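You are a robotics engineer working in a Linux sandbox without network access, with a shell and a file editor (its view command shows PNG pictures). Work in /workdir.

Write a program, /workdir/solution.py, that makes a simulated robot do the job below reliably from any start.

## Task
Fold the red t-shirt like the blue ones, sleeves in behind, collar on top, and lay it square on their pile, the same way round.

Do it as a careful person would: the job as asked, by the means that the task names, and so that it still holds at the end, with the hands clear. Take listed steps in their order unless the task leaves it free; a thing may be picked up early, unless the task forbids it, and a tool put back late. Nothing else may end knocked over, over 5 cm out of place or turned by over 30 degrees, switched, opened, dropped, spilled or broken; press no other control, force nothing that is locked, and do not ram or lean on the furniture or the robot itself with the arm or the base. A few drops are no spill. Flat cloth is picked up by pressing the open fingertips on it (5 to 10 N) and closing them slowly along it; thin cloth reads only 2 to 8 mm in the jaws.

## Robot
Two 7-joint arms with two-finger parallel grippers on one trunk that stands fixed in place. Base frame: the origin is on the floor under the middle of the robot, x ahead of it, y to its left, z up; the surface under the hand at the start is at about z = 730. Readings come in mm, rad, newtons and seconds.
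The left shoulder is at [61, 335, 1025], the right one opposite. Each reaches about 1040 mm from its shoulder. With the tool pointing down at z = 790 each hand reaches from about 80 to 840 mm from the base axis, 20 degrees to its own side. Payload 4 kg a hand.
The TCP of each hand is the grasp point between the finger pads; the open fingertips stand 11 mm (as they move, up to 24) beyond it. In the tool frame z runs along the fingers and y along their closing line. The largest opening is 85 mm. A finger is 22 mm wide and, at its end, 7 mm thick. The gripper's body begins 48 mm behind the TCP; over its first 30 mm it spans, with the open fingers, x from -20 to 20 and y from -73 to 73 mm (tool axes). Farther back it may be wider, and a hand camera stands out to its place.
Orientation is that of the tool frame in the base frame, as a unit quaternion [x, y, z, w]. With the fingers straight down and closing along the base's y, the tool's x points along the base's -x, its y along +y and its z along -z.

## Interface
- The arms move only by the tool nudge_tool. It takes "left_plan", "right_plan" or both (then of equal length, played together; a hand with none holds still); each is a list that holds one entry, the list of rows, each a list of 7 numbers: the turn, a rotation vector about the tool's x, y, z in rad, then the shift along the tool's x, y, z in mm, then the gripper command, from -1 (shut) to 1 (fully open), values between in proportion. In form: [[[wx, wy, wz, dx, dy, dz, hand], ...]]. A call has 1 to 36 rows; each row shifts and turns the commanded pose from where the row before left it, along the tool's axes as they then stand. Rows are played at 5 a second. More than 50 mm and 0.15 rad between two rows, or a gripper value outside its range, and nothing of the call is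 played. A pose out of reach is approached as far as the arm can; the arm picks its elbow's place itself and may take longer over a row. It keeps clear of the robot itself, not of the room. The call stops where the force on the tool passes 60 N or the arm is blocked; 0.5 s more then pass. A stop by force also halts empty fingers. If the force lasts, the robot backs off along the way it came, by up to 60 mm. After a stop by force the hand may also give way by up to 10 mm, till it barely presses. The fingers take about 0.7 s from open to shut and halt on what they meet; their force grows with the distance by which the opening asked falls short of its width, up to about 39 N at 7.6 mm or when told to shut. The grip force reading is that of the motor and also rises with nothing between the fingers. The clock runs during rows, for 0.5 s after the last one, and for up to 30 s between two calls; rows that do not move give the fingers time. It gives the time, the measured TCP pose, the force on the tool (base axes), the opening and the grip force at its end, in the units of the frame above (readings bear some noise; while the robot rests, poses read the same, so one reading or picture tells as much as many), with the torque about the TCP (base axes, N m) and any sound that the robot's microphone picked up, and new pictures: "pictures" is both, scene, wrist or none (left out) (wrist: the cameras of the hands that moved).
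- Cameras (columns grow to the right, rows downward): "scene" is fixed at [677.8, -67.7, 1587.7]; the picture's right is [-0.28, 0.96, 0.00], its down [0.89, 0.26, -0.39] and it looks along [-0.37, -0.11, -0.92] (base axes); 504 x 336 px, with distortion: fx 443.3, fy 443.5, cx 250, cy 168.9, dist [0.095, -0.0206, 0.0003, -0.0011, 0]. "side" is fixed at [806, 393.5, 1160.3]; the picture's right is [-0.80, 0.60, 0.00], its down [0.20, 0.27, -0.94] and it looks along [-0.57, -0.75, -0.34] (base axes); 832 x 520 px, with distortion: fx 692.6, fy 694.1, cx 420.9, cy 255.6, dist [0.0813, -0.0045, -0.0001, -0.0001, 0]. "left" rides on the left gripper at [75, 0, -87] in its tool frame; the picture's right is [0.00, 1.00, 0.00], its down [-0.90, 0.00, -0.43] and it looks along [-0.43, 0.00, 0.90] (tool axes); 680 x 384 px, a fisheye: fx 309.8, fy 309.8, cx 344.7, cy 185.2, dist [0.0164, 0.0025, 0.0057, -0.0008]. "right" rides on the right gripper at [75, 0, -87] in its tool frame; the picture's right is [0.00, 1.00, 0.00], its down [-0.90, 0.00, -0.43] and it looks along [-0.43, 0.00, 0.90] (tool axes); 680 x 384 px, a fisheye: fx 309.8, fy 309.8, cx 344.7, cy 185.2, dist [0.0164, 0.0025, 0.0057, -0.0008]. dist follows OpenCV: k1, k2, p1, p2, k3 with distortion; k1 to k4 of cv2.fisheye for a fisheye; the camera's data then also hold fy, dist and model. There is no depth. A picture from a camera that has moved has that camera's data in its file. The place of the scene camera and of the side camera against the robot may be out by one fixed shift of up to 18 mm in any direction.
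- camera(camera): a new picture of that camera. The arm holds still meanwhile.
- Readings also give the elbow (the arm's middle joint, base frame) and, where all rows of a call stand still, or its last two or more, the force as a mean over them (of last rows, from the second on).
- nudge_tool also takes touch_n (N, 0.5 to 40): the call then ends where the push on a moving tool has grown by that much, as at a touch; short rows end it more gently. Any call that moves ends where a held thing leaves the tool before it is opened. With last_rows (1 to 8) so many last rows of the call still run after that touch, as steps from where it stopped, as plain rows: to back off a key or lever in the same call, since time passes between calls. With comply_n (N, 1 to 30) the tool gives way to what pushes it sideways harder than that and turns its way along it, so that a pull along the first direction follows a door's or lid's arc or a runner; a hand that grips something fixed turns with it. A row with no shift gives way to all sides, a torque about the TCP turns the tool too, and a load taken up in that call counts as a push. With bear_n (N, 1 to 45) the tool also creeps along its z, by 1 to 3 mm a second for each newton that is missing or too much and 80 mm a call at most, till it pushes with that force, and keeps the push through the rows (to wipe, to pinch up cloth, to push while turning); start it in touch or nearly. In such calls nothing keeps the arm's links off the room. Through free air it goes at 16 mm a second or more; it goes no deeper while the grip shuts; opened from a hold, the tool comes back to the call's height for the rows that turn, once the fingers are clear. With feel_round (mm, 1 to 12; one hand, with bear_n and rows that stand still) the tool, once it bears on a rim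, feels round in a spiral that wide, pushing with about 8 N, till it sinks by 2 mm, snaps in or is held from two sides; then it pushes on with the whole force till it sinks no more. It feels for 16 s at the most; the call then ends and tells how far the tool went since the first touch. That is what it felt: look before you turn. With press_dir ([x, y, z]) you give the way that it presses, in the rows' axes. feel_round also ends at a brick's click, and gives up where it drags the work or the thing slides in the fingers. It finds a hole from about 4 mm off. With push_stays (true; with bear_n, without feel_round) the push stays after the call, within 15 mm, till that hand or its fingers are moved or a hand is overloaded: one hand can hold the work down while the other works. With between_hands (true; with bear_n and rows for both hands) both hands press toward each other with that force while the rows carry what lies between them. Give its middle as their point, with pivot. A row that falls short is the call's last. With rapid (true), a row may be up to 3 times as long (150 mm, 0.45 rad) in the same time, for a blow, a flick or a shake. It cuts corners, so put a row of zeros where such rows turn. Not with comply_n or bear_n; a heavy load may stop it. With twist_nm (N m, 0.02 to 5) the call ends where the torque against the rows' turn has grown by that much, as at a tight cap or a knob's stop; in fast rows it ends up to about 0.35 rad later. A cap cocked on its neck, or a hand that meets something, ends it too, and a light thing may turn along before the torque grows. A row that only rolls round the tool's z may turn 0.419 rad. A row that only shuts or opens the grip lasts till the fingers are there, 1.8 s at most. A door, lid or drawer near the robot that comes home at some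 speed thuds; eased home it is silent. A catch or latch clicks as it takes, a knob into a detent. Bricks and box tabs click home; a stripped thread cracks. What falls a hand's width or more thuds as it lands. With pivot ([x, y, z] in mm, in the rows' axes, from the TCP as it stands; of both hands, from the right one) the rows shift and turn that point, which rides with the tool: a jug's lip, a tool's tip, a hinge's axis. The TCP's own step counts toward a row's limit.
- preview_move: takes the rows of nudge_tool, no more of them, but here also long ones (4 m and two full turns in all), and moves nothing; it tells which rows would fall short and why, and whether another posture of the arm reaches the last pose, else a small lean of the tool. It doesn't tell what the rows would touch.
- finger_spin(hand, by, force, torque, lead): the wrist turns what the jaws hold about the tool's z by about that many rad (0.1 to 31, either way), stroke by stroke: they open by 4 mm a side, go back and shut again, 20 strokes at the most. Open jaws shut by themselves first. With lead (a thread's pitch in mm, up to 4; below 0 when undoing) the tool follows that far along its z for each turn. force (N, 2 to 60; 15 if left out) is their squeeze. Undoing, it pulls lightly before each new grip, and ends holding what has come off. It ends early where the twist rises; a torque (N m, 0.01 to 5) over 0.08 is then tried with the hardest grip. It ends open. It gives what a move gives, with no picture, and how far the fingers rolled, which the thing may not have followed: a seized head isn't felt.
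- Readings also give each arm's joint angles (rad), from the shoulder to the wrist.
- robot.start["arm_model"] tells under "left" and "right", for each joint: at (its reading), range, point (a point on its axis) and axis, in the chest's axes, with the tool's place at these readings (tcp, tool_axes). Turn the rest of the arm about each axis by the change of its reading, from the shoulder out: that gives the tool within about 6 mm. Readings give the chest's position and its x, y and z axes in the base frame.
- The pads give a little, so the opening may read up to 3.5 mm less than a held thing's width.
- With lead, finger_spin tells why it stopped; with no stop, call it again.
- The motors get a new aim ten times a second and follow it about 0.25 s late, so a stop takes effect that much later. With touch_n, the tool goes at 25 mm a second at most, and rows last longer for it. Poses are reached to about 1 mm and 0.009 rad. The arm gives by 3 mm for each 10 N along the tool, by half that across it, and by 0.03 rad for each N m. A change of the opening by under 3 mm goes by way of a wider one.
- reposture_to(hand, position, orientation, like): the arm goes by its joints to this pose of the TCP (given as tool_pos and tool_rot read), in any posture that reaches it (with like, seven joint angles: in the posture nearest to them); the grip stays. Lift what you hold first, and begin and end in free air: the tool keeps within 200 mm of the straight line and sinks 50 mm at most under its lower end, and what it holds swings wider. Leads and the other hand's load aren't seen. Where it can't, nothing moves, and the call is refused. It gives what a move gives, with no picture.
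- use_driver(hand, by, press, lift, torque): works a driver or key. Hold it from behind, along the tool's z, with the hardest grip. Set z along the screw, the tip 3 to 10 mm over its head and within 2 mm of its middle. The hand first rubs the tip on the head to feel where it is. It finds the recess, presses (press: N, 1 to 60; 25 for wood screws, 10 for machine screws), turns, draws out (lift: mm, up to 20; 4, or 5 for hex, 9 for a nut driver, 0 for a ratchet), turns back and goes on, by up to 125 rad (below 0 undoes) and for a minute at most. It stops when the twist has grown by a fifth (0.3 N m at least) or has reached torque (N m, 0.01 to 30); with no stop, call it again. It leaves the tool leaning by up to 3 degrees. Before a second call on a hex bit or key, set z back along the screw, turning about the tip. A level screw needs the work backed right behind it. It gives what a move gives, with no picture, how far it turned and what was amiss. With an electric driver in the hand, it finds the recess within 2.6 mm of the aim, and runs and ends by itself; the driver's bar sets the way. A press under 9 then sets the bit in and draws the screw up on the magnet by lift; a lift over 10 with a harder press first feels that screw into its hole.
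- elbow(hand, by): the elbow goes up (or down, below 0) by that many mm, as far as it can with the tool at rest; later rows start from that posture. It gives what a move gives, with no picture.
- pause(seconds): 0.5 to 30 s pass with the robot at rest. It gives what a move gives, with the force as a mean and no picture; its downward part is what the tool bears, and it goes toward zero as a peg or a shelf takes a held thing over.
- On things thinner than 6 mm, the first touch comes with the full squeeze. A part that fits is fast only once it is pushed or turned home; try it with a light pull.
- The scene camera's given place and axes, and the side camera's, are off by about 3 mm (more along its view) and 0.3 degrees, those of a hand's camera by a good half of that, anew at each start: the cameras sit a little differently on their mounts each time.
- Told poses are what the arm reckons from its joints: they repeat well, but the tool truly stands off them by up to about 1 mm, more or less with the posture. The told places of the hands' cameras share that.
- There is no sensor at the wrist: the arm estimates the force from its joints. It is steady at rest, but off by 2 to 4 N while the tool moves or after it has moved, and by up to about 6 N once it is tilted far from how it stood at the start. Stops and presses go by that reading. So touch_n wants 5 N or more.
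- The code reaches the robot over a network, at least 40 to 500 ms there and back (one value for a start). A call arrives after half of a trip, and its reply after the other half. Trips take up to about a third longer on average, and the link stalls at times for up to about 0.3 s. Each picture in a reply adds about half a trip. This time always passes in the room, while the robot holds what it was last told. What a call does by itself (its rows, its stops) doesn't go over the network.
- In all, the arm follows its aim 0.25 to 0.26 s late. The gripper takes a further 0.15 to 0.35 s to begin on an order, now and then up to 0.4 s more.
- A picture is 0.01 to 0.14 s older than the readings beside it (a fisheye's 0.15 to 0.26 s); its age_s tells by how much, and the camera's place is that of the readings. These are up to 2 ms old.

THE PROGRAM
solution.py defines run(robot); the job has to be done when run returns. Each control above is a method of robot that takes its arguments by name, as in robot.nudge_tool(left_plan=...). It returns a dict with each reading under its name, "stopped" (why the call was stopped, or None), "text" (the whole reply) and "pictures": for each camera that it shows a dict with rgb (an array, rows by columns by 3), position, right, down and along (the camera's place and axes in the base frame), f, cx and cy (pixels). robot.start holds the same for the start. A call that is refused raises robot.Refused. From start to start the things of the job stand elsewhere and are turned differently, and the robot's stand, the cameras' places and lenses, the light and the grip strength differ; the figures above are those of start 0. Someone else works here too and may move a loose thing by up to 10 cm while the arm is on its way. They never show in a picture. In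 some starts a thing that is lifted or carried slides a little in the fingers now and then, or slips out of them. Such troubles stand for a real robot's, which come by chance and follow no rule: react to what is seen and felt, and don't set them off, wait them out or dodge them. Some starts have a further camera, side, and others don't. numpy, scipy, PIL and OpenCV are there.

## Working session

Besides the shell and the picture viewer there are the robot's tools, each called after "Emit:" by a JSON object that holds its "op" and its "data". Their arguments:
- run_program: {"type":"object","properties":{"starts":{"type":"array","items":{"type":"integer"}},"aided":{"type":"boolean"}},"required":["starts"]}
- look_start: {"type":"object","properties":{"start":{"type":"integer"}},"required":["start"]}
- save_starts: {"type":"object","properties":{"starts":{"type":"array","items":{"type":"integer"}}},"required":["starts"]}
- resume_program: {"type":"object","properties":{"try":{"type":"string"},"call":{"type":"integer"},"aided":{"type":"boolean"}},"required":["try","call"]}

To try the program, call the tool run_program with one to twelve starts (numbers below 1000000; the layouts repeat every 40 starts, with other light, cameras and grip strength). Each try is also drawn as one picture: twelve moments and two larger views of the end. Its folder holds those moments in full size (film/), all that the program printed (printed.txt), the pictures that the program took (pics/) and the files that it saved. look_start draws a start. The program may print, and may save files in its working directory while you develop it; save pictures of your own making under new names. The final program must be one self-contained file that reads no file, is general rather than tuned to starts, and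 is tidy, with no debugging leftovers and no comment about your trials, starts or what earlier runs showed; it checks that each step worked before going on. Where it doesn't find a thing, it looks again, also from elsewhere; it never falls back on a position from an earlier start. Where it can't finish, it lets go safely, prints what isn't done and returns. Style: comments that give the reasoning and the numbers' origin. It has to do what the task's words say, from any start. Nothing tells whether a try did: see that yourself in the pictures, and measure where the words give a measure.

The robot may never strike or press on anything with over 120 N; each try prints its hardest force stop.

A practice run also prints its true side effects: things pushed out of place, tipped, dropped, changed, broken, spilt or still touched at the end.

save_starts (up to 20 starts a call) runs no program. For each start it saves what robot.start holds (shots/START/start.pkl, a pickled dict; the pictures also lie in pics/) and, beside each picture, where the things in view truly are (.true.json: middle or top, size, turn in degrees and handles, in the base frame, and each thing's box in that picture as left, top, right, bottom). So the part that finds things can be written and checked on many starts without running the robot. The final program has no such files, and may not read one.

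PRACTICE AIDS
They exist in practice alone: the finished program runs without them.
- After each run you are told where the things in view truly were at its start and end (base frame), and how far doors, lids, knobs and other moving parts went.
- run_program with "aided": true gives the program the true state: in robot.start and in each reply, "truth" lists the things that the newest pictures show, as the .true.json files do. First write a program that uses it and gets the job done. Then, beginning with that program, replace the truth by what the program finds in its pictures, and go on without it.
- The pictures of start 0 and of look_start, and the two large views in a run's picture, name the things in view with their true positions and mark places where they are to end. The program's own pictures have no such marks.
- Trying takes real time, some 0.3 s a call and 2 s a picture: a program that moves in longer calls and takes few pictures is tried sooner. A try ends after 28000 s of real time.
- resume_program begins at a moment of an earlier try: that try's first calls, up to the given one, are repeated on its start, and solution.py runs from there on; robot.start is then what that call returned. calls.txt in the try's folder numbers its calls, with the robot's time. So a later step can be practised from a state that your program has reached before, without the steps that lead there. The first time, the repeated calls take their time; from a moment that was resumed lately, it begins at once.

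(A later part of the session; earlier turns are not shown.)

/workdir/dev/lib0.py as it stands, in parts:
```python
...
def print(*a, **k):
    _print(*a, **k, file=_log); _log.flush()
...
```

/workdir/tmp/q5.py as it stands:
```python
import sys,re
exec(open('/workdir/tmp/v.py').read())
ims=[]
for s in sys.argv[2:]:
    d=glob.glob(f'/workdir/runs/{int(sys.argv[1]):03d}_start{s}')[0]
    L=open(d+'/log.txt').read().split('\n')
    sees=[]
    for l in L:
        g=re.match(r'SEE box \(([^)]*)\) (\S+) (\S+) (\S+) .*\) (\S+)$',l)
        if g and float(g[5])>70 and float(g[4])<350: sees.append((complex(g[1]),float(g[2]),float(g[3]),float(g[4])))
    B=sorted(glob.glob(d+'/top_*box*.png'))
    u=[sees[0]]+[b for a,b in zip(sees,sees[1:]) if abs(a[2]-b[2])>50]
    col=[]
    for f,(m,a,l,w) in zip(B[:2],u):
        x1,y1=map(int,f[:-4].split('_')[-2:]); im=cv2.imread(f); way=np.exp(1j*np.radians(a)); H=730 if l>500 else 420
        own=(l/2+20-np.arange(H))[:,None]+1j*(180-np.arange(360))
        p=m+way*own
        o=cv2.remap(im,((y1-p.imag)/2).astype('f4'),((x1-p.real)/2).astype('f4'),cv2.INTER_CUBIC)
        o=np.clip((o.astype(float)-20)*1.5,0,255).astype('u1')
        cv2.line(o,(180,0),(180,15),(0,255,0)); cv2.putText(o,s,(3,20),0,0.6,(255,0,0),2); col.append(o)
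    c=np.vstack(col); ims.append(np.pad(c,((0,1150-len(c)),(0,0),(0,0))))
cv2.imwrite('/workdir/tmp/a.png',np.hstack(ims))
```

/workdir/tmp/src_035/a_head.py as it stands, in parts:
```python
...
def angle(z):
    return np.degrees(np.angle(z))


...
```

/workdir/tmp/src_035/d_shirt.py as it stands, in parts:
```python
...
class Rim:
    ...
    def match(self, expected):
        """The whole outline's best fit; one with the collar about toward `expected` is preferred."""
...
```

```bash
cd /workdir; for s in 200 204 206 208 211 214 218 220 226 228 234 239; do echo "== $s"; grep -E "^STEP|^diagonal|SETBACK|^SEE|PACKET|^landing|^DONE|fold line|^MEND" runs/035_start$s/log.txt | cut -c1-220; done; nproc; uptime
```

```text
== 200
SEE box (555-118.1j) 66.8 270.0 216.7 sticks [ 6.8 16.  11. ] print off (177.1+55.4j) 19.3
SEE box (555-118.1j) 66.8 270.0 216.7 sticks [ 6.8 16.  11. ] print off (177.1+55.4j) 19.3
STEP open_out
diagonal: span 771.4 score 117.5 way 129.6 side 1 corner off 114.9 shoulder (-71.2+200.2j)
SEE box (542.9-45.8j) 70.5 703.5 513.1 sticks [92.  40.1 92.1] print off (-19.4+46j) 100.0
   fold line: neck flat 100.0 lower off (34.9+56.5j)
STEP fold_lengthwise
SEE box (583.6-22j) 42.8 679.4 281.9 sticks [ 3.1 11.7  4.6] print off (-3.1+15.9j) 100.0
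STEP fold_across
SEE box (503-99j) 42.0 380.3 291.2 sticks [ 5.9  4.3 10. ] print off (1.2+6.7j) 99.4
STEP lay_on_pile
landing 156.2 0.0
SEE box (622.2-472.5j) 1.1 314.9 293.9 sticks [2.9 2.8 3.7] print off (65.5+8.2j) 100.0
PACKET misfit 501.0 [ 53.7+18.4j  65.5+13.2j 113.5 +5.8j 125.3 +0.5j] mends 0
STEP draw_square
MEND -1 [-38.7+107.5j -43.3  +7.5j -39.3 -92.5j] [-169.2+100.j -169.2  +0.j -169.2-100.j]
SEE box (527.5-477.1j) -0.0 370.0 298.0 sticks [6. 6. 2.] print off (0.8+4.5j) 100.0
PACKET misfit 45.9 [-10.4+11.5j  -4.3 +2.j   -5.9 +3.8j   0.3 -5.7j] mends 1
DONE
== 204
SEE box (546.7+98.6j) 71.6 264.4 215.7 sticks [ 6.3  8.9 10.1] print off (109.2-5.6j) 17.4
SEE box (546.7+98.6j) 71.6 264.4 215.7 sticks [ 6.3  8.9 10.1] print off (109.2-5.6j) 17.4
STEP open_out
diagonal: span 738.6 score 90.6 way 126.5 side 1 corner off 105.5 shoulder (-71.2+200.2j)
SEE box (518.2+153.7j) 66.0 722.2 494.3 sticks [100.3  33.  145.1] print off (-20.8+51.3j) 99.6
   fold line: neck flat 100.0 lower off (42.1+49.7j)
STEP fold_lengthwise
SEE box (584.8+215.4j) 50.0 684.4 296.4 sticks [14.6  3.5  8.2] print off (-8.3-11j) 100.0
STEP fold_across
SEE box (523+142j) 50.2 378.5 301.1 sticks [1.8 4.4 5.6] print off (-12.1-10j) 100.0
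STEP lay_on_pile
landing 155.8 0.0
SEE box (617.5-269.4j) -1.5 285.7 321.2 sticks [ 6.1  5.1 15.1] print off (106.4-7.2j) 100.0
PACKET misfit 476.0 [ 27.1+15.4j  31.1-16.4j 115. +11.9j 119. -19.9j] mends 0
STEP draw_square
MEND -1 [-36.7 +94.j -42.   -6.j -15.8-106.j] [-168.8+100.j -168.8  +0.j -168.8-100.j]
SEE box (529.5-261.5j) 0.8 348.4 336.5 sticks [ 8.5 16.   9.4] print off (21.8-5.4j) 99.0
PACKET misfit 188.5 [-37. +34.8j -19.1-11.9j -11.3+16.3j   6.6-30.4j] mends 1
STEP draw_square
MEND 1 [125.6+105.8j 124.7  +5.8j 117.4 -94.2j] [142.8+100.j 142.8  +0.j 142.8-100.j]
SEE box (547.3-257.1j) -3.6 379.4 321.0 sticks [10.7  6.1 14.9] print off (12.5-15.3j) 99.3
PACKET misfit 126.4 [ 9.1+18.5j  1.4-13.j   3.4+27.6j -4.3 -3.9j] mends 2
STEP draw_square
MEND -1 [-150.4+103.8j -154.1  +3.8j -148.2 -96.2j] [-168.8+100.j -168.8  +0.j -168.8-100.j]
SEE box (537.4-253.4j) -4.6 382.5 334.5 sticks [19.9  5.2 14. ] print off (-0.8-24.7j) 98.8
PACKET misfit 180.3 [  3.4+25.3j -10.1-19.5j  -5.2+40.8j -18.8 -4.j ] mends 3
STEP draw_square
MEND -1 [-158.3+102.4j -170.1  +2.4j -166.1 -97.6j] [-168.8+100.j -168.8  +0.j -168.8-100.j]
SEE box (535.1-253.5j) -4.0 381.6 335.2 sticks [20.9  5.8 13.5] print off (-4.7-22.2j) 98.5
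PACKET misfit 183.4 [ -0.9+27.6j -11.1-18.1j  -8.7+39.1j -18.9 -6.6j] mends 4
SEE box (530.2-258.9j) -4.4 390.7 352.8 sticks [16.7  6.3 17.2] print off (-0.5-17.7j) 95.1
== 206
SEE box (418.9-354.6j) 60.9 271.0 216.4 sticks [ 7.8  7.2 10.7] print off (206.6+50.5j) 22.5
SEE box (418.9-354.6j) 60.9 271.0 216.4 sticks [ 7.8  7.2 10.7] print off (206.6+50.5j) 22.5
STEP open_out
diagonal: span 798.1 score 103.4 way 125.6 side 1 corner off 100.3 shoulder (-71.2+200.2j)
SEE box (562-279.7j) -1.4 523.0 681.3 sticks [32.  38.5 17.4] print off (-121.2+99.4j) 100.0
   fold line: neck flat 100.0 lower off (14.1-8.5j)
STEP fold_lengthwise
SEE box (519.1-276.6j) 46.2 693.5 295.9 sticks [14.3 11.7  8.3] print off (-2.3+9.3j) 100.0
STEP fold_across
SEE box (456.3-363j) 50.3 382.8 315.2 sticks [ 3.6 24.1  6. ] print off (1.8+25.3j) 98.1
SEE box (456.3-363j) 50.3 382.8 315.2 sticks [ 3.6 24.1  6. ] print off (1.8+25.3j) 98.1
STEP open_out
SETBACK the right hand did not get to its place
SEE box (455.9-362.5j) 50.2 382.6 316.3 sticks [ 3.6 22.5  5.6] print off (1.7+25.8j) 98.0
SEE box (455.9-362.5j) 50.2 382.6 316.3 sticks [ 3.6 22.5  5.6] print off (1.7+25.8j) 98.0
STEP open_out
SETBACK the right hand did not get to its place
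SEE box (455.9-362.5j) 50.2 382.6 316.3 sticks [ 3.6 22.5  5.9] print off (1.9+25.7j) 98.8
SEE box (455.9-362.5j) 50.2 382.6 316.3 sticks [ 3.6 22.5  5.9] print off (1.9+25.7j) 98.8
STEP open_out
diagonal: span 536.0 score 65.3 way 128.7 side 1 corner off 358.1 shoulder (-56.8+165.4j)
SETBACK the left hand did not get to its place
SEE box (735-324.2j) -0.0 334.0 504.0 sticks [142.  26.  36.] print off (185.5-155j) 1.5
SEE box (735-324.2j) -0.0 334.0 504.0 sticks [142.  26.  36.] print off (185.5-155j) 1.5
== 208
SEE box (491.9+32j) 41.1 265.9 216.2 sticks [7.2 7.2 8.1] print off (111.4-7.8j) 12.2
SEE box (491.9+32j) 41.1 265.9 216.2 sticks [7.2 7.2 8.1] print off (111.4-7.8j) 12.2
STEP open_out
diagonal: span 751.9 score 97.2 way 130.2 side 1 corner off 130.8 shoulder (-71.2+200.2j)
SEE box (636.8+92.4j) -3.4 510.2 689.6 sticks [29.9 99.5 26.5] print off (-98.9+114j) 84.7
SEE box (636.8+92.4j) -3.4 510.2 689.6 sticks [29.9 99.5 26.5] print off (-98.9+114j) 84.7
STEP open_out
diagonal: span 801.2 score 108.6 way 131.5 side 1 corner off 89.6 shoulder (-71.2+200.2j)
SEE box (578.6+106.9j) 71.0 702.1 505.4 sticks [ 88.9  53.4 104.7] print off (-14.6+57.6j) 100.0
SEE box (578.6+106.9j) 71.0 702.1 505.4 sticks [ 88.9  53.4 104.7] print off (-14.6+57.6j) 100.0
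STEP open_out
diagonal: span 743.6 score 93.8 way 133.0 side 1 corner off 141.3 shoulder (-71.2+200.2j)
SEE box (642.6+122.6j) -2.1 531.0 640.1 sticks [40.3 26.7 26.2] print off (-127.3+75.8j) 87.2
   fold line: neck flat 100.0 lower off (29-14.9j)
STEP fold_lengthwise
SEE box (602.4+131.7j) 37.1 684.0 274.8 sticks [ 7.5 10.8  9. ] print off (0.5+15.1j) 100.0
STEP fold_across
SEE box (521.6+71j) 34.4 377.4 284.3 sticks [4.7 8.2 4.4] print off (2.9+7j) 99.1
STEP lay_on_pile
landing 157.2 0.0
SEE box (713.1-311.5j) -3.3 332.3 299.1 sticks [12.8  3.7  2.6] print off (54.2+8.1j) 100.0
PACKET misfit 533.1 [ 88.3+3.1j  89.3-7.7j 132.3+1.9j 133.3-8.8j] mends 0
STEP draw_square
MEND -1 [-30.6 +90.3j -33.3  -9.7j -26. -109.7j] [-170.2+100.j -170.2  +0.j -170.2-100.j]
SEE box (597-305.6j) -3.9 380.8 308.1 sticks [9.5 9.7 3.9] print off (3.4+11j) 100.0
PACKET misfit 79.4 [-2.1 +4.6j -4.3-15.3j -6.6 +7.2j -8.7-12.7j] mends 1
STEP draw_square
MEND 1 [144.4 +95.9j 145.3  -4.1j 134.7-104.1j] [144.2+100.j 144.2  -0.j 144.2-100.j]
SEE box (598.5-308.3j) -0.8 382.3 306.6 sticks [3.6 9.4 7.1] print off (14.7+17.5j) 100.0
PACKET misfit 98.0 [ -8.1+11.3j   6.2 -6.7j -13.7 -6.6j   0.6-24.5j] mends 2
STEP draw_square
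MEND -1 [-163.3 +96.8j -167.9  -3.2j -167.4-103.2j] [-170.2+100.j -170.2  +0.j -170.2-100.j]
SEE box (597.4-305.1j) -4.0 380.0 309.9 sticks [11.2 11.3  3.8] print off (6.5+18.6j) 100.0
PACKET misfit 86.5 [-1.6 +5.5j -4.7-16.1j -5.4 +9.2j -8.4-12.4j] mends 3
DONE
== 211
SEE box (531.2+108.4j) 51.8 267.6 209.9 sticks [6.4 7.1 8. ] print off (181.5+29.1j) 3.5
SEE box (531.2+108.4j) 51.8 267.6 209.9 sticks [6.4 7.1 8. ] print off (181.5+29.1j) 3.5
STEP open_out
diagonal: span 751.1 score 101.0 way 128.6 side 1 corner off 128.9 shoulder (-71.2+200.2j)
SEE box (599.7+161.5j) -2.3 519.4 650.4 sticks [36.7 48.8 13.9] print off (-107.7+89.4j) 96.7
SEE box (599.7+161.5j) -2.3 519.4 650.4 sticks [36.7 48.8 13.9] print off (-107.7+89.4j) 96.7
STEP open_out
diagonal: span 674.8 score 108.7 way 136.3 side 1 corner off 186.8 shoulder (-71.2+200.2j)
SEE box (481+162.8j) 58.6 635.9 469.0 sticks [108.3  21.8 122.5] print off (-24.8+38.6j) 59.6
SEE box (481+162.8j) 58.6 635.9 469.0 sticks [108.3  21.8 122.5] print off (-24.8+38.6j) 59.6
STEP open_out
diagonal: span 574.3 score 51.8 way 57.1 side -1 corner off 207.8 shoulder None
SEE box (545.5+119.1j) 51.7 323.8 593.6 sticks [ 23.9 105.   94.5] print off (-358.6+354.1j) 0.0
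SEE box (545.5+119.1j) 51.7 323.8 593.6 sticks [ 23.9 105.   94.5] print off (-358.6+354.1j) 0.0
STEP open_out
diagonal: span 760.3 score 55.8 way 148.1 side 1 corner off 231.8 shoulder None
SEE box (620.9+34.4j) 36.5 274.4 719.2 sticks [38.3 25.2 19.2] print off (-421.7+341.8j) 0.0
SEE box (620.9+34.4j) 36.5 274.4 719.2 sticks [38.3 25.2 19.2] print off (-421.7+341.8j) 0.0
== 214
SEE box (544.5-373.3j) -3.5 222.2 268.8 sticks [ 8.2  6.2 12.8] print off (78+96.9j) 22.7
SEE box (544.5-373.3j) -3.5 222.2 268.8 sticks [ 8.2  6.2 12.8] print off (78+96.9j) 22.7
STEP open_out
diagonal: span 764.1 score 99.8 way 128.6 side 1 corner off 109.0 shoulder (-71.2+200.2j)
SEE box (647.7-275.7j) -4.3 532.8 689.2 sticks [34.8 44.9 27.7] print off (-121.4+106.4j) 100.0
   fold line: neck flat 100.0 lower off (-0.2-8.8j)
STEP fold_lengthwise
SEE box (621.6-276.2j) 52.4 683.6 286.0 sticks [9.  4.5 7.6] print off (-3.2+0.1j) 100.0
STEP fold_across
SEE box (559.5-366.4j) 51.9 374.8 286.7 sticks [2.  4.6 6.2] print off (3.6-0j) 100.0
STEP lay_on_pile
landing 28.9 150.0
SEE box (573.9-643.4j) -25.2 305.1 409.3 sticks [ 5.7 20.9 20.9] print off (89-65.8j) 46.9
PACKET misfit 641.9 [  9.9 +86.j  -90.  -22.5j  87.9+160.5j -12.  +52.j ] mends 0
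SEE box (571.2-624.6j) 63.7 446.2 333.5 sticks [46.8 13.9 20.2] print off (-69.9-20.2j) 49.6
== 218
SEE box (508.8+58.6j) 63.4 270.1 217.3 sticks [ 8.  11.6 12.5] print off (115.8+52.4j) 4.7
SEE box (508.8+58.6j) 63.4 270.1 217.3 sticks [ 8.  11.6 12.5] print off (115.8+52.4j) 4.7
STEP open_out
diagonal: span 747.8 score 98.0 way 130.5 side 1 corner off 122.8 shoulder (-71.2+200.2j)
SEE box (550.6+118.4j) -1.8 534.0 665.3 sticks [34.1 35.2 23.5] print off (-113.9+86.4j) 100.0
   fold line: neck flat 100.0 lower off (26.4+58.7j)
STEP fold_lengthwise
SEE box (549.5+149.5j) 45.0 685.9 271.5 sticks [7.1 7.1 1.4] print off (3.1+19.5j) 100.0
STEP fold_across
SEE box (471.4+82j) 45.5 370.1 282.6 sticks [5.3 6.3 3.9] print off (8.6+9.7j) 99.9
STEP lay_on_pile
landing 155.6 0.0
SEE box (525.6-357j) 3.6 310.4 278.3 sticks [2.2 3.6 3.1] print off (69.8+20.3j) 100.0
PACKET misfit 581.8 [ 67.9 -2.6j  82.2 +4.4j 131.1-18.5j 145.5-11.5j] mends 0
STEP draw_square
MEND -1 [-29.  +90.4j -28.1  -9.6j -18.9-109.6j] [-168.6+100.j -168.6  +0.j -168.6-100.j]
SEE box (416.8-360.1j) -0.0 372.0 282.0 sticks [4. 2. 2.] print off (2.8+23.1j) 100.0
PACKET misfit 92.4 [-1.2-12.5j -4.3 -9.5j  0.1 -8.4j -3.  -5.4j] mends 1
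STEP draw_square
MEND 1 [142.4 +88.j 144.8 -12.j 132.1-112.j] [142.6+100.j 142.6  +0.j 142.6-100.j]
SEE box (421.8-360.1j) -0.0 378.0 282.0 sticks [6. 6. 2.] print off (6.8+23.1j) 100.0
PACKET misfit 92.4 [ 6.8-12.6j  3.7 -9.6j  2.1 -8.4j -1.  -5.5j] mends 2
STEP draw_square
MEND 1 [137.6 +89.1j 149.7 -10.9j 133.8-110.9j] [142.6+100.j 142.6  +0.j 142.6-100.j]
SEE box (429.8-360.1j) 0.0 374.0 282.0 sticks [2. 4. 2.] print off (16.6+27.3j) 100.0
PACKET misfit 109.3 [12.8-12.7j  9.7 -9.7j 12.1 -8.6j  9.  -5.6j] mends 3
STEP draw_square
MEND 1 [142.  +90.j 155.7 -10.j 135.7-110.j] [142.6+100.j 142.6  +0.j 142.6-100.j]
SEE box (432.8-360.1j) -0.0 376.0 282.0 sticks [2. 4. 2.] print off (18.5+31.2j) 100.0
PACKET misfit 124.9 [16.8-12.7j 13.7 -9.7j 14.1 -8.6j 11.  -5.6j] mends 4
SEE box (432.6-366.4j) 0.7 381.7 304.1 sticks [2.1 3.8 4.8] print off (17.7+38.6j) 99.9
== 220
SEE box (434.1-283.8j) -13.3 219.3 268.4 sticks [ 6.1  5.6 11.1] print off (82+98.9j) 22.7
SEE box (434.1-283.8j) 76.7 268.4 219.3 sticks [ 7.3 11.   9.2] print off (199.7+43.3j) 22.7
STEP open_out
diagonal: span 785.8 score 94.5 way 128.1 side 1 corner off 129.6 shoulder (-71.2+200.2j)
SEE box (552.1-189.2j) -0.5 536.2 672.0 sticks [27.1 34.2 21.5] print off (-122.2+105.4j) 100.0
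   fold line: neck flat 100.0 lower off (11.2+35.8j)
STEP fold_lengthwise
SEE box (502.7-157.7j) 47.9 678.1 294.3 sticks [8.2 3.3 4.2] print off (-4.1-12.2j) 100.0
STEP fold_across
SEE box (431.6-240.3j) 46.2 370.2 301.5 sticks [2.7 3.3 4.6] print off (3.8-16.2j) 100.0
STEP lay_on_pile
landing 156.0 0.0
SEE box (482.9-631j) -0.0 280.0 316.0 sticks [8. 4. 2.] print off (100.7-13j) 100.0
PACKET misfit 533.6 [ 31.3 +4.6j  39.3-21.3j 125.4 -2.5j 133.4-28.4j] mends 0
STEP draw_square
MEND -1 [-30.2 +86.5j -37.6 -13.5j -29. -113.5j] [-169.+100.j -169.  -0.j -169.-100.j]
SEE box (394.3-616j) -4.3 356.8 318.6 sticks [10.6  3.4  2.3] print off (18.7-15.7j) 100.0
PACKET misfit 114.4 [ -7.6 +6.2j -23.2-22.j   10. +23.7j  -5.6 -4.6j] mends 1
STEP draw_square
MEND -1 [-155.3+102.1j -162.6  +2.1j -167.4 -97.9j] [-169.+100.j -169.  -0.j -169.-100.j]
SEE box (383.9-617.3j) -0.5 356.9 318.0 sticks [6.7 7.3 2.4] print off (15.6-11.1j) 100.0
PACKET misfit 112.4 [-28.1+16.2j -23. -11.8j -10.9+10.5j  -5.8-17.5j] mends 2
STEP draw_square
MEND 1 [114.8+100.7j 124.8  +0.7j 121.  -99.3j] [143.+100.j 143.  -0.j 143.-100.j]
SEE box (398.7-619.8j) -2.6 375.0 304.5 sticks [4.4 3.  2.2] print off (10.2-7.9j) 100.0
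PACKET misfit 57.9 [ 1.5 +0.6j -4.7-13.8j  0.6 +8.3j -5.6 -6.2j] mends 3
DONE
== 226
SEE box (569.9-71.1j) 66.6 266.7 218.4 sticks [ 7.7 11.3  9.7] print off (169.2+50.6j) 19.2
SEE box (569.9-71.1j) 66.6 266.7 218.4 sticks [ 7.7 11.3  9.7] print off (169.2+50.6j) 19.2
STEP open_out
diagonal: span 789.4 score 90.1 way 127.1 side 1 corner off 142.4 shoulder (-71.2+200.2j)
SEE box (537.5+10.5j) 72.3 710.3 504.5 sticks [94.  42.2 87.6] print off (-15.3+56.6j) 100.0
   fold line: neck flat 100.0 lower off (10.7-11.6j)
STEP fold_lengthwise
SEE box (571.1+50.3j) 44.8 693.4 275.0 sticks [ 8.1  2.4 11.7] print off (-5.8+8.3j) 100.0
STEP fold_across
SEE box (501.1-10.5j) 47.2 371.1 283.7 sticks [2.9 2.  2.1] print off (2.4+5.2j) 98.3
STEP lay_on_pile
landing 156.8 0.0
SEE box (644.2-422.4j) -0.0 298.0 310.0 sticks [ 4.  8. 24.] print off (109+8j) 100.0
PACKET misfit 515.8 [ 15.1+19.8j  49.5 +3.3j  94.5-13.4j 129. -29.8j] mends 0
STEP draw_square
MEND -1 [-49.7 +97.j -23.5  -3.j -22.5-103.j] [-169.8+100.j -169.8  -0.j -169.8-100.j]
SEE box (556.9-414.6j) -2.0 373.5 325.3 sticks [ 2.7 12.8 20.4] print off (25.6-5.1j) 99.7
PACKET misfit 150.4 [-29.6+23.7j  -4.8 -9.1j -26.5 -4.8j  -1.6-37.6j] mends 1
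STEP draw_square
MEND -1 [-154.1 +96.2j -161.9  -3.8j -173.8-103.8j] [-169.8+100.j -169.8  -0.j -169.8-100.j]
SEE box (558.5-408.5j) -4.6 369.0 328.3 sticks [7.3 8.5 7.3] print off (14.7-6.9j) 99.1
PACKET misfit 146.8 [-23.4+23.4j -13. -13.1j -16.6+11.8j  -6.2-24.8j] mends 2
STEP draw_square
MEND -1 [-174.7 +98.9j -170.3  -1.1j -175.3-101.1j] [-169.8+100.j -169.8  -0.j -169.8-100.j]
SEE box (555.4-410j) -2.4 369.9 327.9 sticks [ 4.4 11.2 12. ] print off (16.9-3.5j) 98.7
PACKET misfit 145.1 [-32.4+28.2j  -9.5 -7.3j -25.8 +2.3j  -2.9-33.1j] mends 3
STEP draw_square
MEND -1 [-169.7 +98.3j -170.8  -1.7j -174.6-101.7j] [-169.8+100.j -169.8  -0.j -169.8-100.j]
SEE box (553.5-410.6j) -1.7 368.0 327.3 sticks [ 3.4 11.9 11.3] print off (18.9-2.2j) 99.3
PACKET misfit 149.3 [-37.3+29.j  -10.5 -5.6j -28.5 -1.2j  -1.6-35.7j] mends 4
SEE box (557-418.8j) 82.1 330.1 374.8 sticks [ 3.5 24.6  6.1] print off (72+33.6j) 97.7
== 228
SEE box (406.6-129.9j) 43.4 274.2 216.3 sticks [10.4 28.9 21.3] print off (144.7+26.4j) 16.7
SEE box (406.6-129.9j) 43.4 274.2 216.3 sticks [10.4 28.9 21.3] print off (144.7+26.4j) 16.7
STEP open_out
diagonal: span 764.5 score 92.6 way 129.5 side 1 corner off 135.0 shoulder (-71.2+200.2j)
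SEE box (486-41.7j) 69.7 703.3 503.1 sticks [94.2 45.2 96.7] print off (-16.7+51.6j) 100.0
   fold line: neck flat 100.0 lower off (37.2+43.2j)
STEP fold_lengthwise
SETBACK the right hand holds no cloth
SEE box (555.6-25.2j) -1.9 524.1 667.4 sticks [32.5 44.8 17.7] print off (-105.9+92.7j) 97.8
   fold line: neck flat 100.0 lower off (26.3+30.9j)
STEP fold_lengthwise
SEE box (538.2-0.6j) 46.0 678.6 291.4 sticks [10.8  1.9  2.4] print off (1.7+9.4j) 99.3
STEP fold_across
SEE box (461.6-66.8j) 48.1 377.2 293.1 sticks [2.8 3.9 4.4] print off (-1.5+3.7j) 99.9
STEP lay_on_pile
landing 155.0 0.0
SEE box (499.6-480.4j) 2.6 283.7 335.4 sticks [19.8  4.6 19.2] print off (112-2.7j) 98.3
PACKET misfit 458.6 [ 13.8+30.j   26.2-13.1j 102.3+19.6j 114.6-23.6j] mends 0
STEP draw_square
MEND -1 [-23.1+103.8j -50.   +3.8j -33.7 -96.2j] [-168.+100.j -168.  +0.j -168.-100.j]
SEE box (419.5-483.1j) -1.0 336.7 334.9 sticks [11.   1.8  8.4] print off (43.7+1.6j) 95.1
PACKET misfit 171.5 [-29.2+18.2j -38. -24.5j   6.2+27.1j  -2.7-15.6j] mends 1
STEP draw_square
MEND 1 [ 78.7 +96.5j  73.   -3.5j 118.1-103.5j] [142.+100.j 142.  +0.j 142.-100.j]
SEE box (443.4-476.2j) -0.0 340.0 344.0 sticks [20.  4. 12.] print off (59.9+7.2j) 67.0
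PACKET misfit 208.0 [-6.5+32.5j -9.4-19.5j 25.5+35.4j 22.6-16.6j] mends 2
STEP draw_square
MEND -1 [-120.3+102.5j -129.1  +2.5j -139.3 -97.5j] [-168.+100.j -168.  +0.j -168.-100.j]
SEE box (421.7-475.4j) 1.3 357.3 348.6 sticks [19.   2.8 20.2] print off (33.2+6j) 98.4
PACKET misfit 226.3 [-23.4+39.7j -18.6-16.8j  -8.7+34.7j  -3.9-21.8j] mends 3
STEP draw_square
MEND 1 [108.3+101.5j  90.6  +1.5j 132.1 -98.5j] [142.+100.j 142.  +0.j 142.-100.j]
SEE box (436.4-474.2j) -0.0 362.0 352.0 sticks [28.  6. 20.] print off (41.4+5.5j) 86.6
PACKET misfit 240.0 [-2.4+38.4j -5.4-21.5j  7.6+41.5j  4.6-18.5j] mends 4
SEE box (443.7-491.4j) 82.2 391.4 360.0 sticks [ 6.1 39.7 26.1] print off (61.6+16.7j) 87.8
== 234
SEE box (629+120.7j) -10.4 218.0 268.1 sticks [12.9  4.6 10.6] print off (102.2+77.7j) 17.3
SEE box (629+120.7j) 79.6 268.1 218.0 sticks [ 6.1  9.2 10. ] print off (178.7+23.8j) 17.3
STEP open_out
diagonal: span 775.0 score 116.7 way 129.4 side 1 corner off 130.2 shoulder (-71.2+200.2j)
SEE box (693.7+157.6j) -2.4 524.3 678.4 sticks [32.7 65.3 20.9] print off (-112.7+96.8j) 100.0
   fold line: neck flat 100.0 lower off (45.6+74.7j)
SEE box (693.7+157.6j) -2.4 524.3 678.4 sticks [32.7 65.3 20.9] print off (-112.7+96.8j) 100.0
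STEP open_out
diagonal: span 755.9 score 111.1 way 135.7 side 1 corner off 123.5 shoulder (-71.2+200.2j)
SEE box (703.3+162.7j) -0.2 552.2 650.9 sticks [29.7 34.8 23.2] print off (-130.3+105.5j) 96.8
   fold line: neck flat 100.0 lower off (36.6-8.6j)
STEP fold_lengthwise
SEE box (650.2+138.4j) 33.5 677.8 308.6 sticks [ 6.4 16.2  4.7] print off (3.3+3.1j) 100.0
SEE box (650.2+138.4j) 33.5 677.8 308.6 sticks [ 6.4 16.2  4.7] print off (3.3+3.1j) 100.0
STEP open_out
diagonal: span 586.1 score 108.5 way 136.9 side 1 corner off 195.9 shoulder (-71.2+200.2j)
SEE box (624.5+63.1j) 38.4 365.7 566.6 sticks [  4.1 149.5  84.1] print off (-476.4+338.5j) 0.0
SEE box (624.5+63.1j) 38.4 365.7 566.6 sticks [  4.1 149.5  84.1] print off (-476.4+338.5j) 0.0
== 239
SEE box (574.2-137.4j) -1.4 218.0 262.9 sticks [12.4  5.9 12.6] print off (69+50.7j) 18.5
SEE box (574.2-137.4j) -1.4 218.0 262.9 sticks [12.4  5.9 12.6] print off (69+50.7j) 18.5
STEP open_out
diagonal: span 754.4 score 87.8 way 124.2 side 1 corner off 125.3 shoulder (-71.2+200.2j)
SEE box (594.8-80.3j) -2.8 521.4 649.5 sticks [27.8 25.9 20.1] print off (-106.9+88.9j) 100.0
   fold line: neck flat 100.0 lower off (39+4.2j)
STEP fold_lengthwise
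SEE box (557.5-56.5j) 48.6 663.7 282.2 sticks [ 9.3  4.  11. ] print off (-6.7-16.7j) 100.0
STEP fold_across
SEE box (477.9-137.5j) 48.0 379.7 310.7 sticks [18.   2.1  7.3] print off (-8.3-31.9j) 100.0
SEE box (477.9-137.5j) 48.0 379.7 310.7 sticks [18.   2.1  7.3] print off (-8.3-31.9j) 100.0
STEP open_out
SETBACK the left hand did not get to its place
SEE box (667.2-13.6j) 52.0 460.5 258.3 sticks [32.1 14.8 27.2] print off (-7.1-61.2j) 12.2
SEE box (667.2-13.6j) 52.0 460.5 258.3 sticks [32.1 14.8 27.2] print off (-7.1-61.2j) 12.2
STEP open_out
SETBACK a move was stopped: stopped in row 10 (right hand): the held thing left the tool; the commanded pose is now the measured one
SEE box (659.9-8.1j) 47.4 464.4 247.2 sticks [33.9 22.3 38.7] print off (28-25.5j) 5.4
SEE box (659.9-8.1j) 47.4 464.4 247.2 sticks [33.9 22.3 38.7] print off (28-25.5j) 5.4
STEP open_out
SETBACK the left hand holds no cloth
SEE box (568.5-141.5j) 25.1 237.6 300.6 sticks [28.6 13.9 18.7] print off (-338.4+369.6j) 0.0
SEE box (568.5-141.5j) 25.1 237.6 300.6 sticks [28.6 13.9 18.7] print off (-338.4+369.6j) 0.0
2
 05:23:54 up 16:55,  0 users,  load average: 0.01, 0.07, 0.03
```

```bash
cd /workdir; python3 tmp/q5.py 35 204 226 228 200 218 220; cat tmp/q4.py; ls runs | tail -40 | tr '\n' ' '; ls runs/035_start226
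```

```text
import sys
exec(open('/workdir/tmp/v.py').read())
ims=[]
for s in sys.argv[2:]:
    d=glob.glob(f'/workdir/runs/{int(sys.argv[1]):03d}_start{s}')[0]
    B=sorted(glob.glob(d+'/top_*box*.png')); O=sorted(glob.glob(d+'/top_*onpile*.png'))
    S=[f for f in sorted(glob.glob(d+'/snap_*.png')) if 'hang' in f or 'laid' in f][:2]
    row=[]
    for f in B[-1:]+S+O[:2]+O[-1:]:
        im=cv2.imread(f)
        if 'box' in f:
            m=(im[...,2].astype(int)-im[...,1]>45)&(im[...,0]>im[...,1]-5)&(im[...,1]<150); ys,xs=np.nonzero(m); cy,cx=int(np.median(ys)),int(np.median(xs))
            im=np.pad(im,((170,170),(170,170),(0,0)))[cy+20:cy+320,cx+20:cx+320]
        if 'onpile' in f: im=im[10:310,20:320]
        if 'snap' in f:
            m=(im[...,2].astype(int)-im[...,1]>40)&(im[...,0]>im[...,1]-5); ys,xs=np.nonzero(m); cy,cx=(int(np.median(ys)),int(np.median(xs))) if len(ys) else (200,200); r=150 if im.shape[1]>600 else 130
            im=np.pad(im,((r,r),(r,r),(0,0)))[cy:cy+2*r,cx:cx+2*r]
        im=pad(im,330,330); cv2.putText(im,s+' '+os.path.basename(f)[4:14],(3,322),0,0.55,(255,0,0),2); row.append(im)
    ims+=row+[np.zeros((330,330,3),np.uint8)]*(6-len(row))
show(ims,6,330)
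032_start183 032_start190 032_start191 032_start195 033_start137 033_start148 033_start160 033_start163 033_start164 033_start168 033_start171 033_start174 033_start180 033_start183 033_start190 033_start195 034_start0 034_start11 034_start137 034_start160 034_start164 034_start168 034_start171 034_start190 034_start28 034_start30 034_start4 034_start8 035_start200 035_start204 035_start206 035_start208 035_start211 035_start214 035_start218 035_start220 035_start226 035_start228 035_start234 035_start239 calls.txt
film
film.png
log.txt
pics
printed.txt
snap_01_hang.png
snap_02_laid.png
snap_03_pinched.png
snap_04_drawn.png
snap_05_pinched.png
snap_06_drawn.png
snap_07_pinched.png
snap_08_drawn.png
snap_09_pinched.png
snap_10_drawn.png
solution.py
top_01wide_1120_800.png
top_02see_946_519.png
top_03tail_946_519.png
top_04diag_946_519.png
top_05see_946_519.png
top_06box_946_519.png
top_07box_946_519.png
top_08onpile_913_-69.png
top_09onpile_913_-69.png
top_10onpile_913_-69.png
top_11onpile_913_-69.png
top_12onpile_913_-69.png
top_13see_946_519.png
```

View /workdir/tmp/a.png

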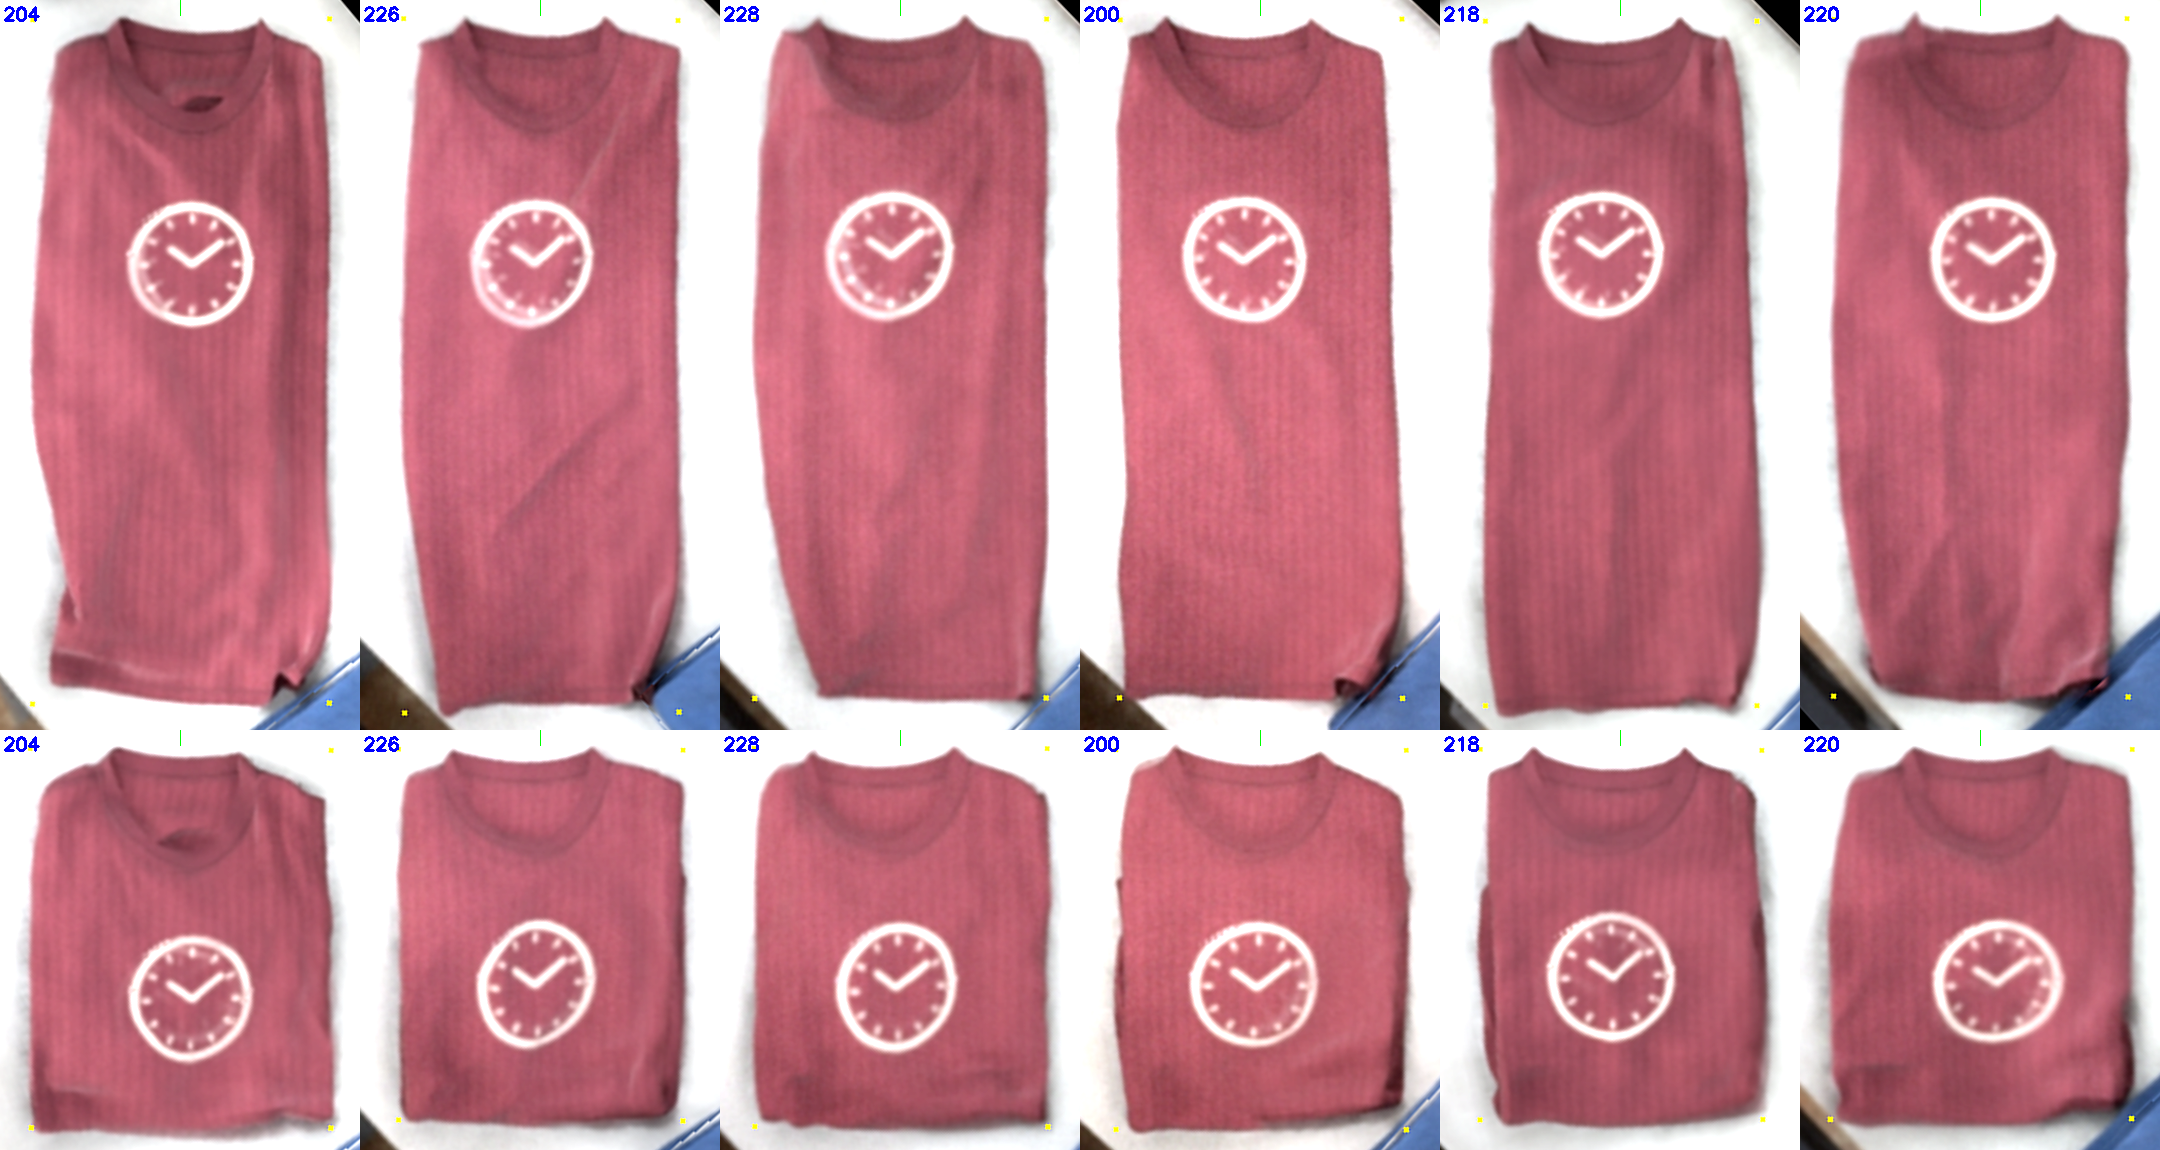

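```bash
cd /workdir; cat > tmp/q6.py <<'E'
import sys,re,glob,os,numpy as np,cv2
rows=[]
for d in sorted(glob.glob('/workdir/runs/03[2-9]_*')+glob.glob('/workdir/runs/04*_*')):
    if len(sys.argv)>1 and not any(a in d for a in sys.argv[1:]): continue
    if not os.path.exists(d+'/log.txt'): continue
    L=open(d+'/log.txt').read().split('\n')
    B=sorted(glob.glob(d+'/top_*box*.png')); k=-1; last=None; hands=None; step=None; prev=None; J=None; tight=[]
    for i,l in enumerate(L):
        if l.startswith('STEP'): step=l.split()[1]; seq=[]; tight=[] if step=='fold_lengthwise' else tight
        if l.startswith('J pinch'): J=l.split()
        if 'TIGHT' in l and step=='fold_lengthwise': tight.append((float(l.split()[1]),float(l.split()[2])))
        g=re.search(r'L\((-?\d+),(-?\d+),(-?\d+)\) r(\S+) l(\S+) o(\S+).*R\((-?\d+),(-?\d+),(-?\d+)\) r(\S+) l(\S+) o(\S+)',l)
        if g and step=='fold_lengthwise' and float(g[6])<20 and float(g[12])<20 and int(g[3])<40: hands=(complex(int(g[1]),int(g[2])),complex(int(g[7]),int(g[8])),g[5],g[11],g[6],g[12])
        g=re.match(r'SEE box \(([^)]*)\) (\S+) (\S+) (\S+) .*off \((.*)\) (\S+)$',l)
        if g and float(g[6])>70 and float(g[4])<350 and l!=prev and not L[i+1].startswith('PACKET'):
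            k+=1
            m,a,ln,w=complex(g[1]),float(g[2]),float(g[3]),float(g[4])
            if k<len(B) and ((ln>600 and step=='fold_lengthwise' and hands) or (ln<450 and step=='fold_across')):
                f=B[k]; x1,y1=map(int,f[:-4].split('_')[-2:]); im=cv2.imread(f).astype(float)+4
                red=(np.log(im[...,2]/im[...,1])>0.27)&(np.log(im[...,0]/im[...,1])>-0.05)
                r,c=np.nonzero(red); p=(x1-2*r)+1j*(y1-2*c)
                if ln>600:
                    way=(hands[0]-hands[1])/abs(hands[0]-hands[1]); o=hands[0]
                    own=(p-o)/way; own=own[(own.imag<100)&(own.imag>-360)]
                    top=own.real.max()
                    st=[70,162,280,390,500,560,605,640]
                    e=[(own.imag[np.abs(top-own.real-s)<4].max(initial=-999),own.imag[np.abs(top-own.real-s)<4].min(initial=999)) for s in st]
                    print(os.path.basename(d)[:3],os.path.basename(d)[9:].ljust(3),'L',' '.join(f'{a:4.0f}' for a,b in e),'| R',' '.join(f'{-b:4.0f}' for a,b in e),f'| holds {top:.0f} {top+abs(hands[0]-hands[1]):.0f} len {ln:.0f} lean {hands[2]},{hands[3]} o {hands[4]},{hands[5]} pull {tight[-1][1]-min(t[1] for t in tight):.0f} n{len(tight)} boxturn {a-np.degrees(np.angle(way)):.1f} pr {complex(g[5]).imag:.0f}')
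                else: print('      packet',ln,w,l[l.index('sticks'):])
        if g: prev=l
        elif l.startswith('STEP'): prev=None
E
python3 tmp/q6.py
```

```text
032 163 L   99  100   99   99  100   99   99   99 | R   11   26   33   37   32   30   24   14 | holds 27 647 len 680 lean 20,0 o 3.2,4.0 pull 36 n9 boxturn 0.4 pr -28
032 174 L  100  100  100  100  100  100  100   99 | R   36   35   34   31   31   29   19   10 | holds 23 648 len 681 lean 42,0 o 3.7,3.1 pull 47 n5 boxturn -1.8 pr 7
      packet 386.4 283.7 sticks [5.5 1.8 3.9] print off (3.8+2.6j) 97.7
032 179 L   99   99   97  100  100  100  100  100 | R   30   30   34   38   39   38   30   25 | holds 40 655 len 688 lean 42,0 o 3.2,5.6 pull 38 n5 boxturn -3.5 pr 32
032 179 L  100  100   99  100  100  100  100  100 | R   33   34   30   28   30   28   17   15 | holds 20 659 len 696 lean 42,0 o 3.2,3.6 pull 34 n7 boxturn -2.6 pr 1
      packet 390.5 306.2 sticks [ 2.2 18.   6.8] print off (-4.5+7.5j) 100.0
032 183 L  100   99   96  100  100   99   99   99 | R   15   19   23   26   26   26   27   28 | holds 56 672 len 682 lean 8,0 o 3.5,2.7 pull 30 n5 boxturn 0.7 pr 9
      packet 380.2 283.5 sticks [12.   4.2  3.2] print off (5.8+1.8j) 99.6
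032 191 L  100   99  100  100  100  100  100  100 | R   21   28   28   31   34   34   32   24 | holds 42 623 len 690 lean 26,0 o 3.1,4.5 pull 31 n5 boxturn 0.8 pr -17
      packet 388.5 318.3 sticks [10.7  2.1  3.4] print off (1.7-20.7j) 100.0
032 195 L  100   99   94  100  100   99  100  100 | R   24   26   24   24   30   33   32   21 | holds 33 655 len 683 lean 20,0 o 3.1,3.1 pull 30 n6 boxturn 0.7 pr 4
      packet 381.2 290.2 sticks [3.8 2.4 4.6] print off (4+1.1j) 100.0
035 200 L   99   99   99   99  100  100  100  100 | R   34   35   32   32   33   33   28   15 | holds 20 650 len 679 lean 24,0 o 3.1,3.1 pull 38 n8 boxturn -2.3 pr 16
      packet 380.3 291.2 sticks [ 5.9  4.3 10. ] print off (1.2+6.7j) 99.4
035 204 L  100  100  100   99  100   99  100  100 | R   17   22   22   21   23   26   24   12 | holds 43 666 len 684 lean 18,0 o 3.3,2.4 pull 31 n8 boxturn 0.3 pr -11
      packet 378.5 301.1 sticks [1.8 4.4 5.6] print off (-12.1-10j) 100.0
035 206 L   99  100   99   99  100  100   99   99 | R   30   30   31   32   33   34   29   29 | holds 28 642 len 694 lean 28,0 o 3.1,3.6 pull 28 n4 boxturn -3.4 pr 9
      packet 382.8 315.2 sticks [ 3.6 24.1  6. ] print off (1.8+25.3j) 98.1
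035 208 L  100   99   96  100  100  100  100  100 | R   27   26   21   21   20   12    8   11 | holds 33 633 len 684 lean 26,0 o 3.2,5.6 pull 34 n6 boxturn -3.0 pr 15
      packet 377.4 284.3 sticks [4.7 8.2 4.4] print off (2.9+7j) 99.1
035 214 L  100  100  100  100  100  100  100  100 | R   41   43   38   35   15    9    4    0 | holds 26 672 len 684 lean 40,0 o 3.2,3.2 pull 34 n6 boxturn -2.6 pr 0
      packet 374.8 286.7 sticks [2.  4.6 6.2] print off (3.6-0j) 100.0
035 218 L  100   99   88   99   99  100  100  100 | R    9   17   20   24   29   30   27   23 | holds 49 691 len 686 lean 12,0 o 3.2,3.2 pull 35 n9 boxturn 0.1 pr 20
      packet 370.1 282.6 sticks [5.3 6.3 3.9] print off (8.6+9.7j) 99.9
035 220 L  100  100  100   99  100  100  100  100 | R   34   32   28   26   13    4    1   -3 | holds 26 645 len 678 lean 16,0 o 3.2,6.5 pull 37 n6 boxturn -1.8 pr -12
      packet 370.2 301.5 sticks [2.7 3.3 4.6] print off (3.8-16.2j) 100.0
035 226 L   99   99   99   99  100  100  100  100 | R   30   30   27   29   30   29   20    9 | holds 55 678 len 693 lean 18,0 o 3.1,3.9 pull 31 n6 boxturn -0.1 pr 8
      packet 371.1 283.7 sticks [2.9 2.  2.1] print off (2.4+5.2j) 98.3
035 228 L  100  100   91   99   99   99   99   99 | R   16   19   20   23   24   23   18   17 | holds 60 679 len 679 lean 14,0 o 4.8,2.8 pull 30 n8 boxturn 0.9 pr 9
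      packet 377.2 293.1 sticks [2.8 3.9 4.4] print off (-1.5+3.7j) 99.9
035 234 L  100  100  100  100  100  100  100  100 | R   27   31   28   21   20   20   18   24 | holds 40 639 len 678 lean 36,0 o 3.2,3.2 pull 37 n6 boxturn -1.7 pr 3
035 239 L   99  100   99  100  100   99  100  100 | R   20   23   20   21   14   10    4   -3 | holds 37 626 len 664 lean 18,0 o 3.3,4.5 pull 31 n5 boxturn -1.0 pr -17
      packet 379.7 310.7 sticks [18.   2.1  7.3] print off (-8.3-31.9j) 100.0
```

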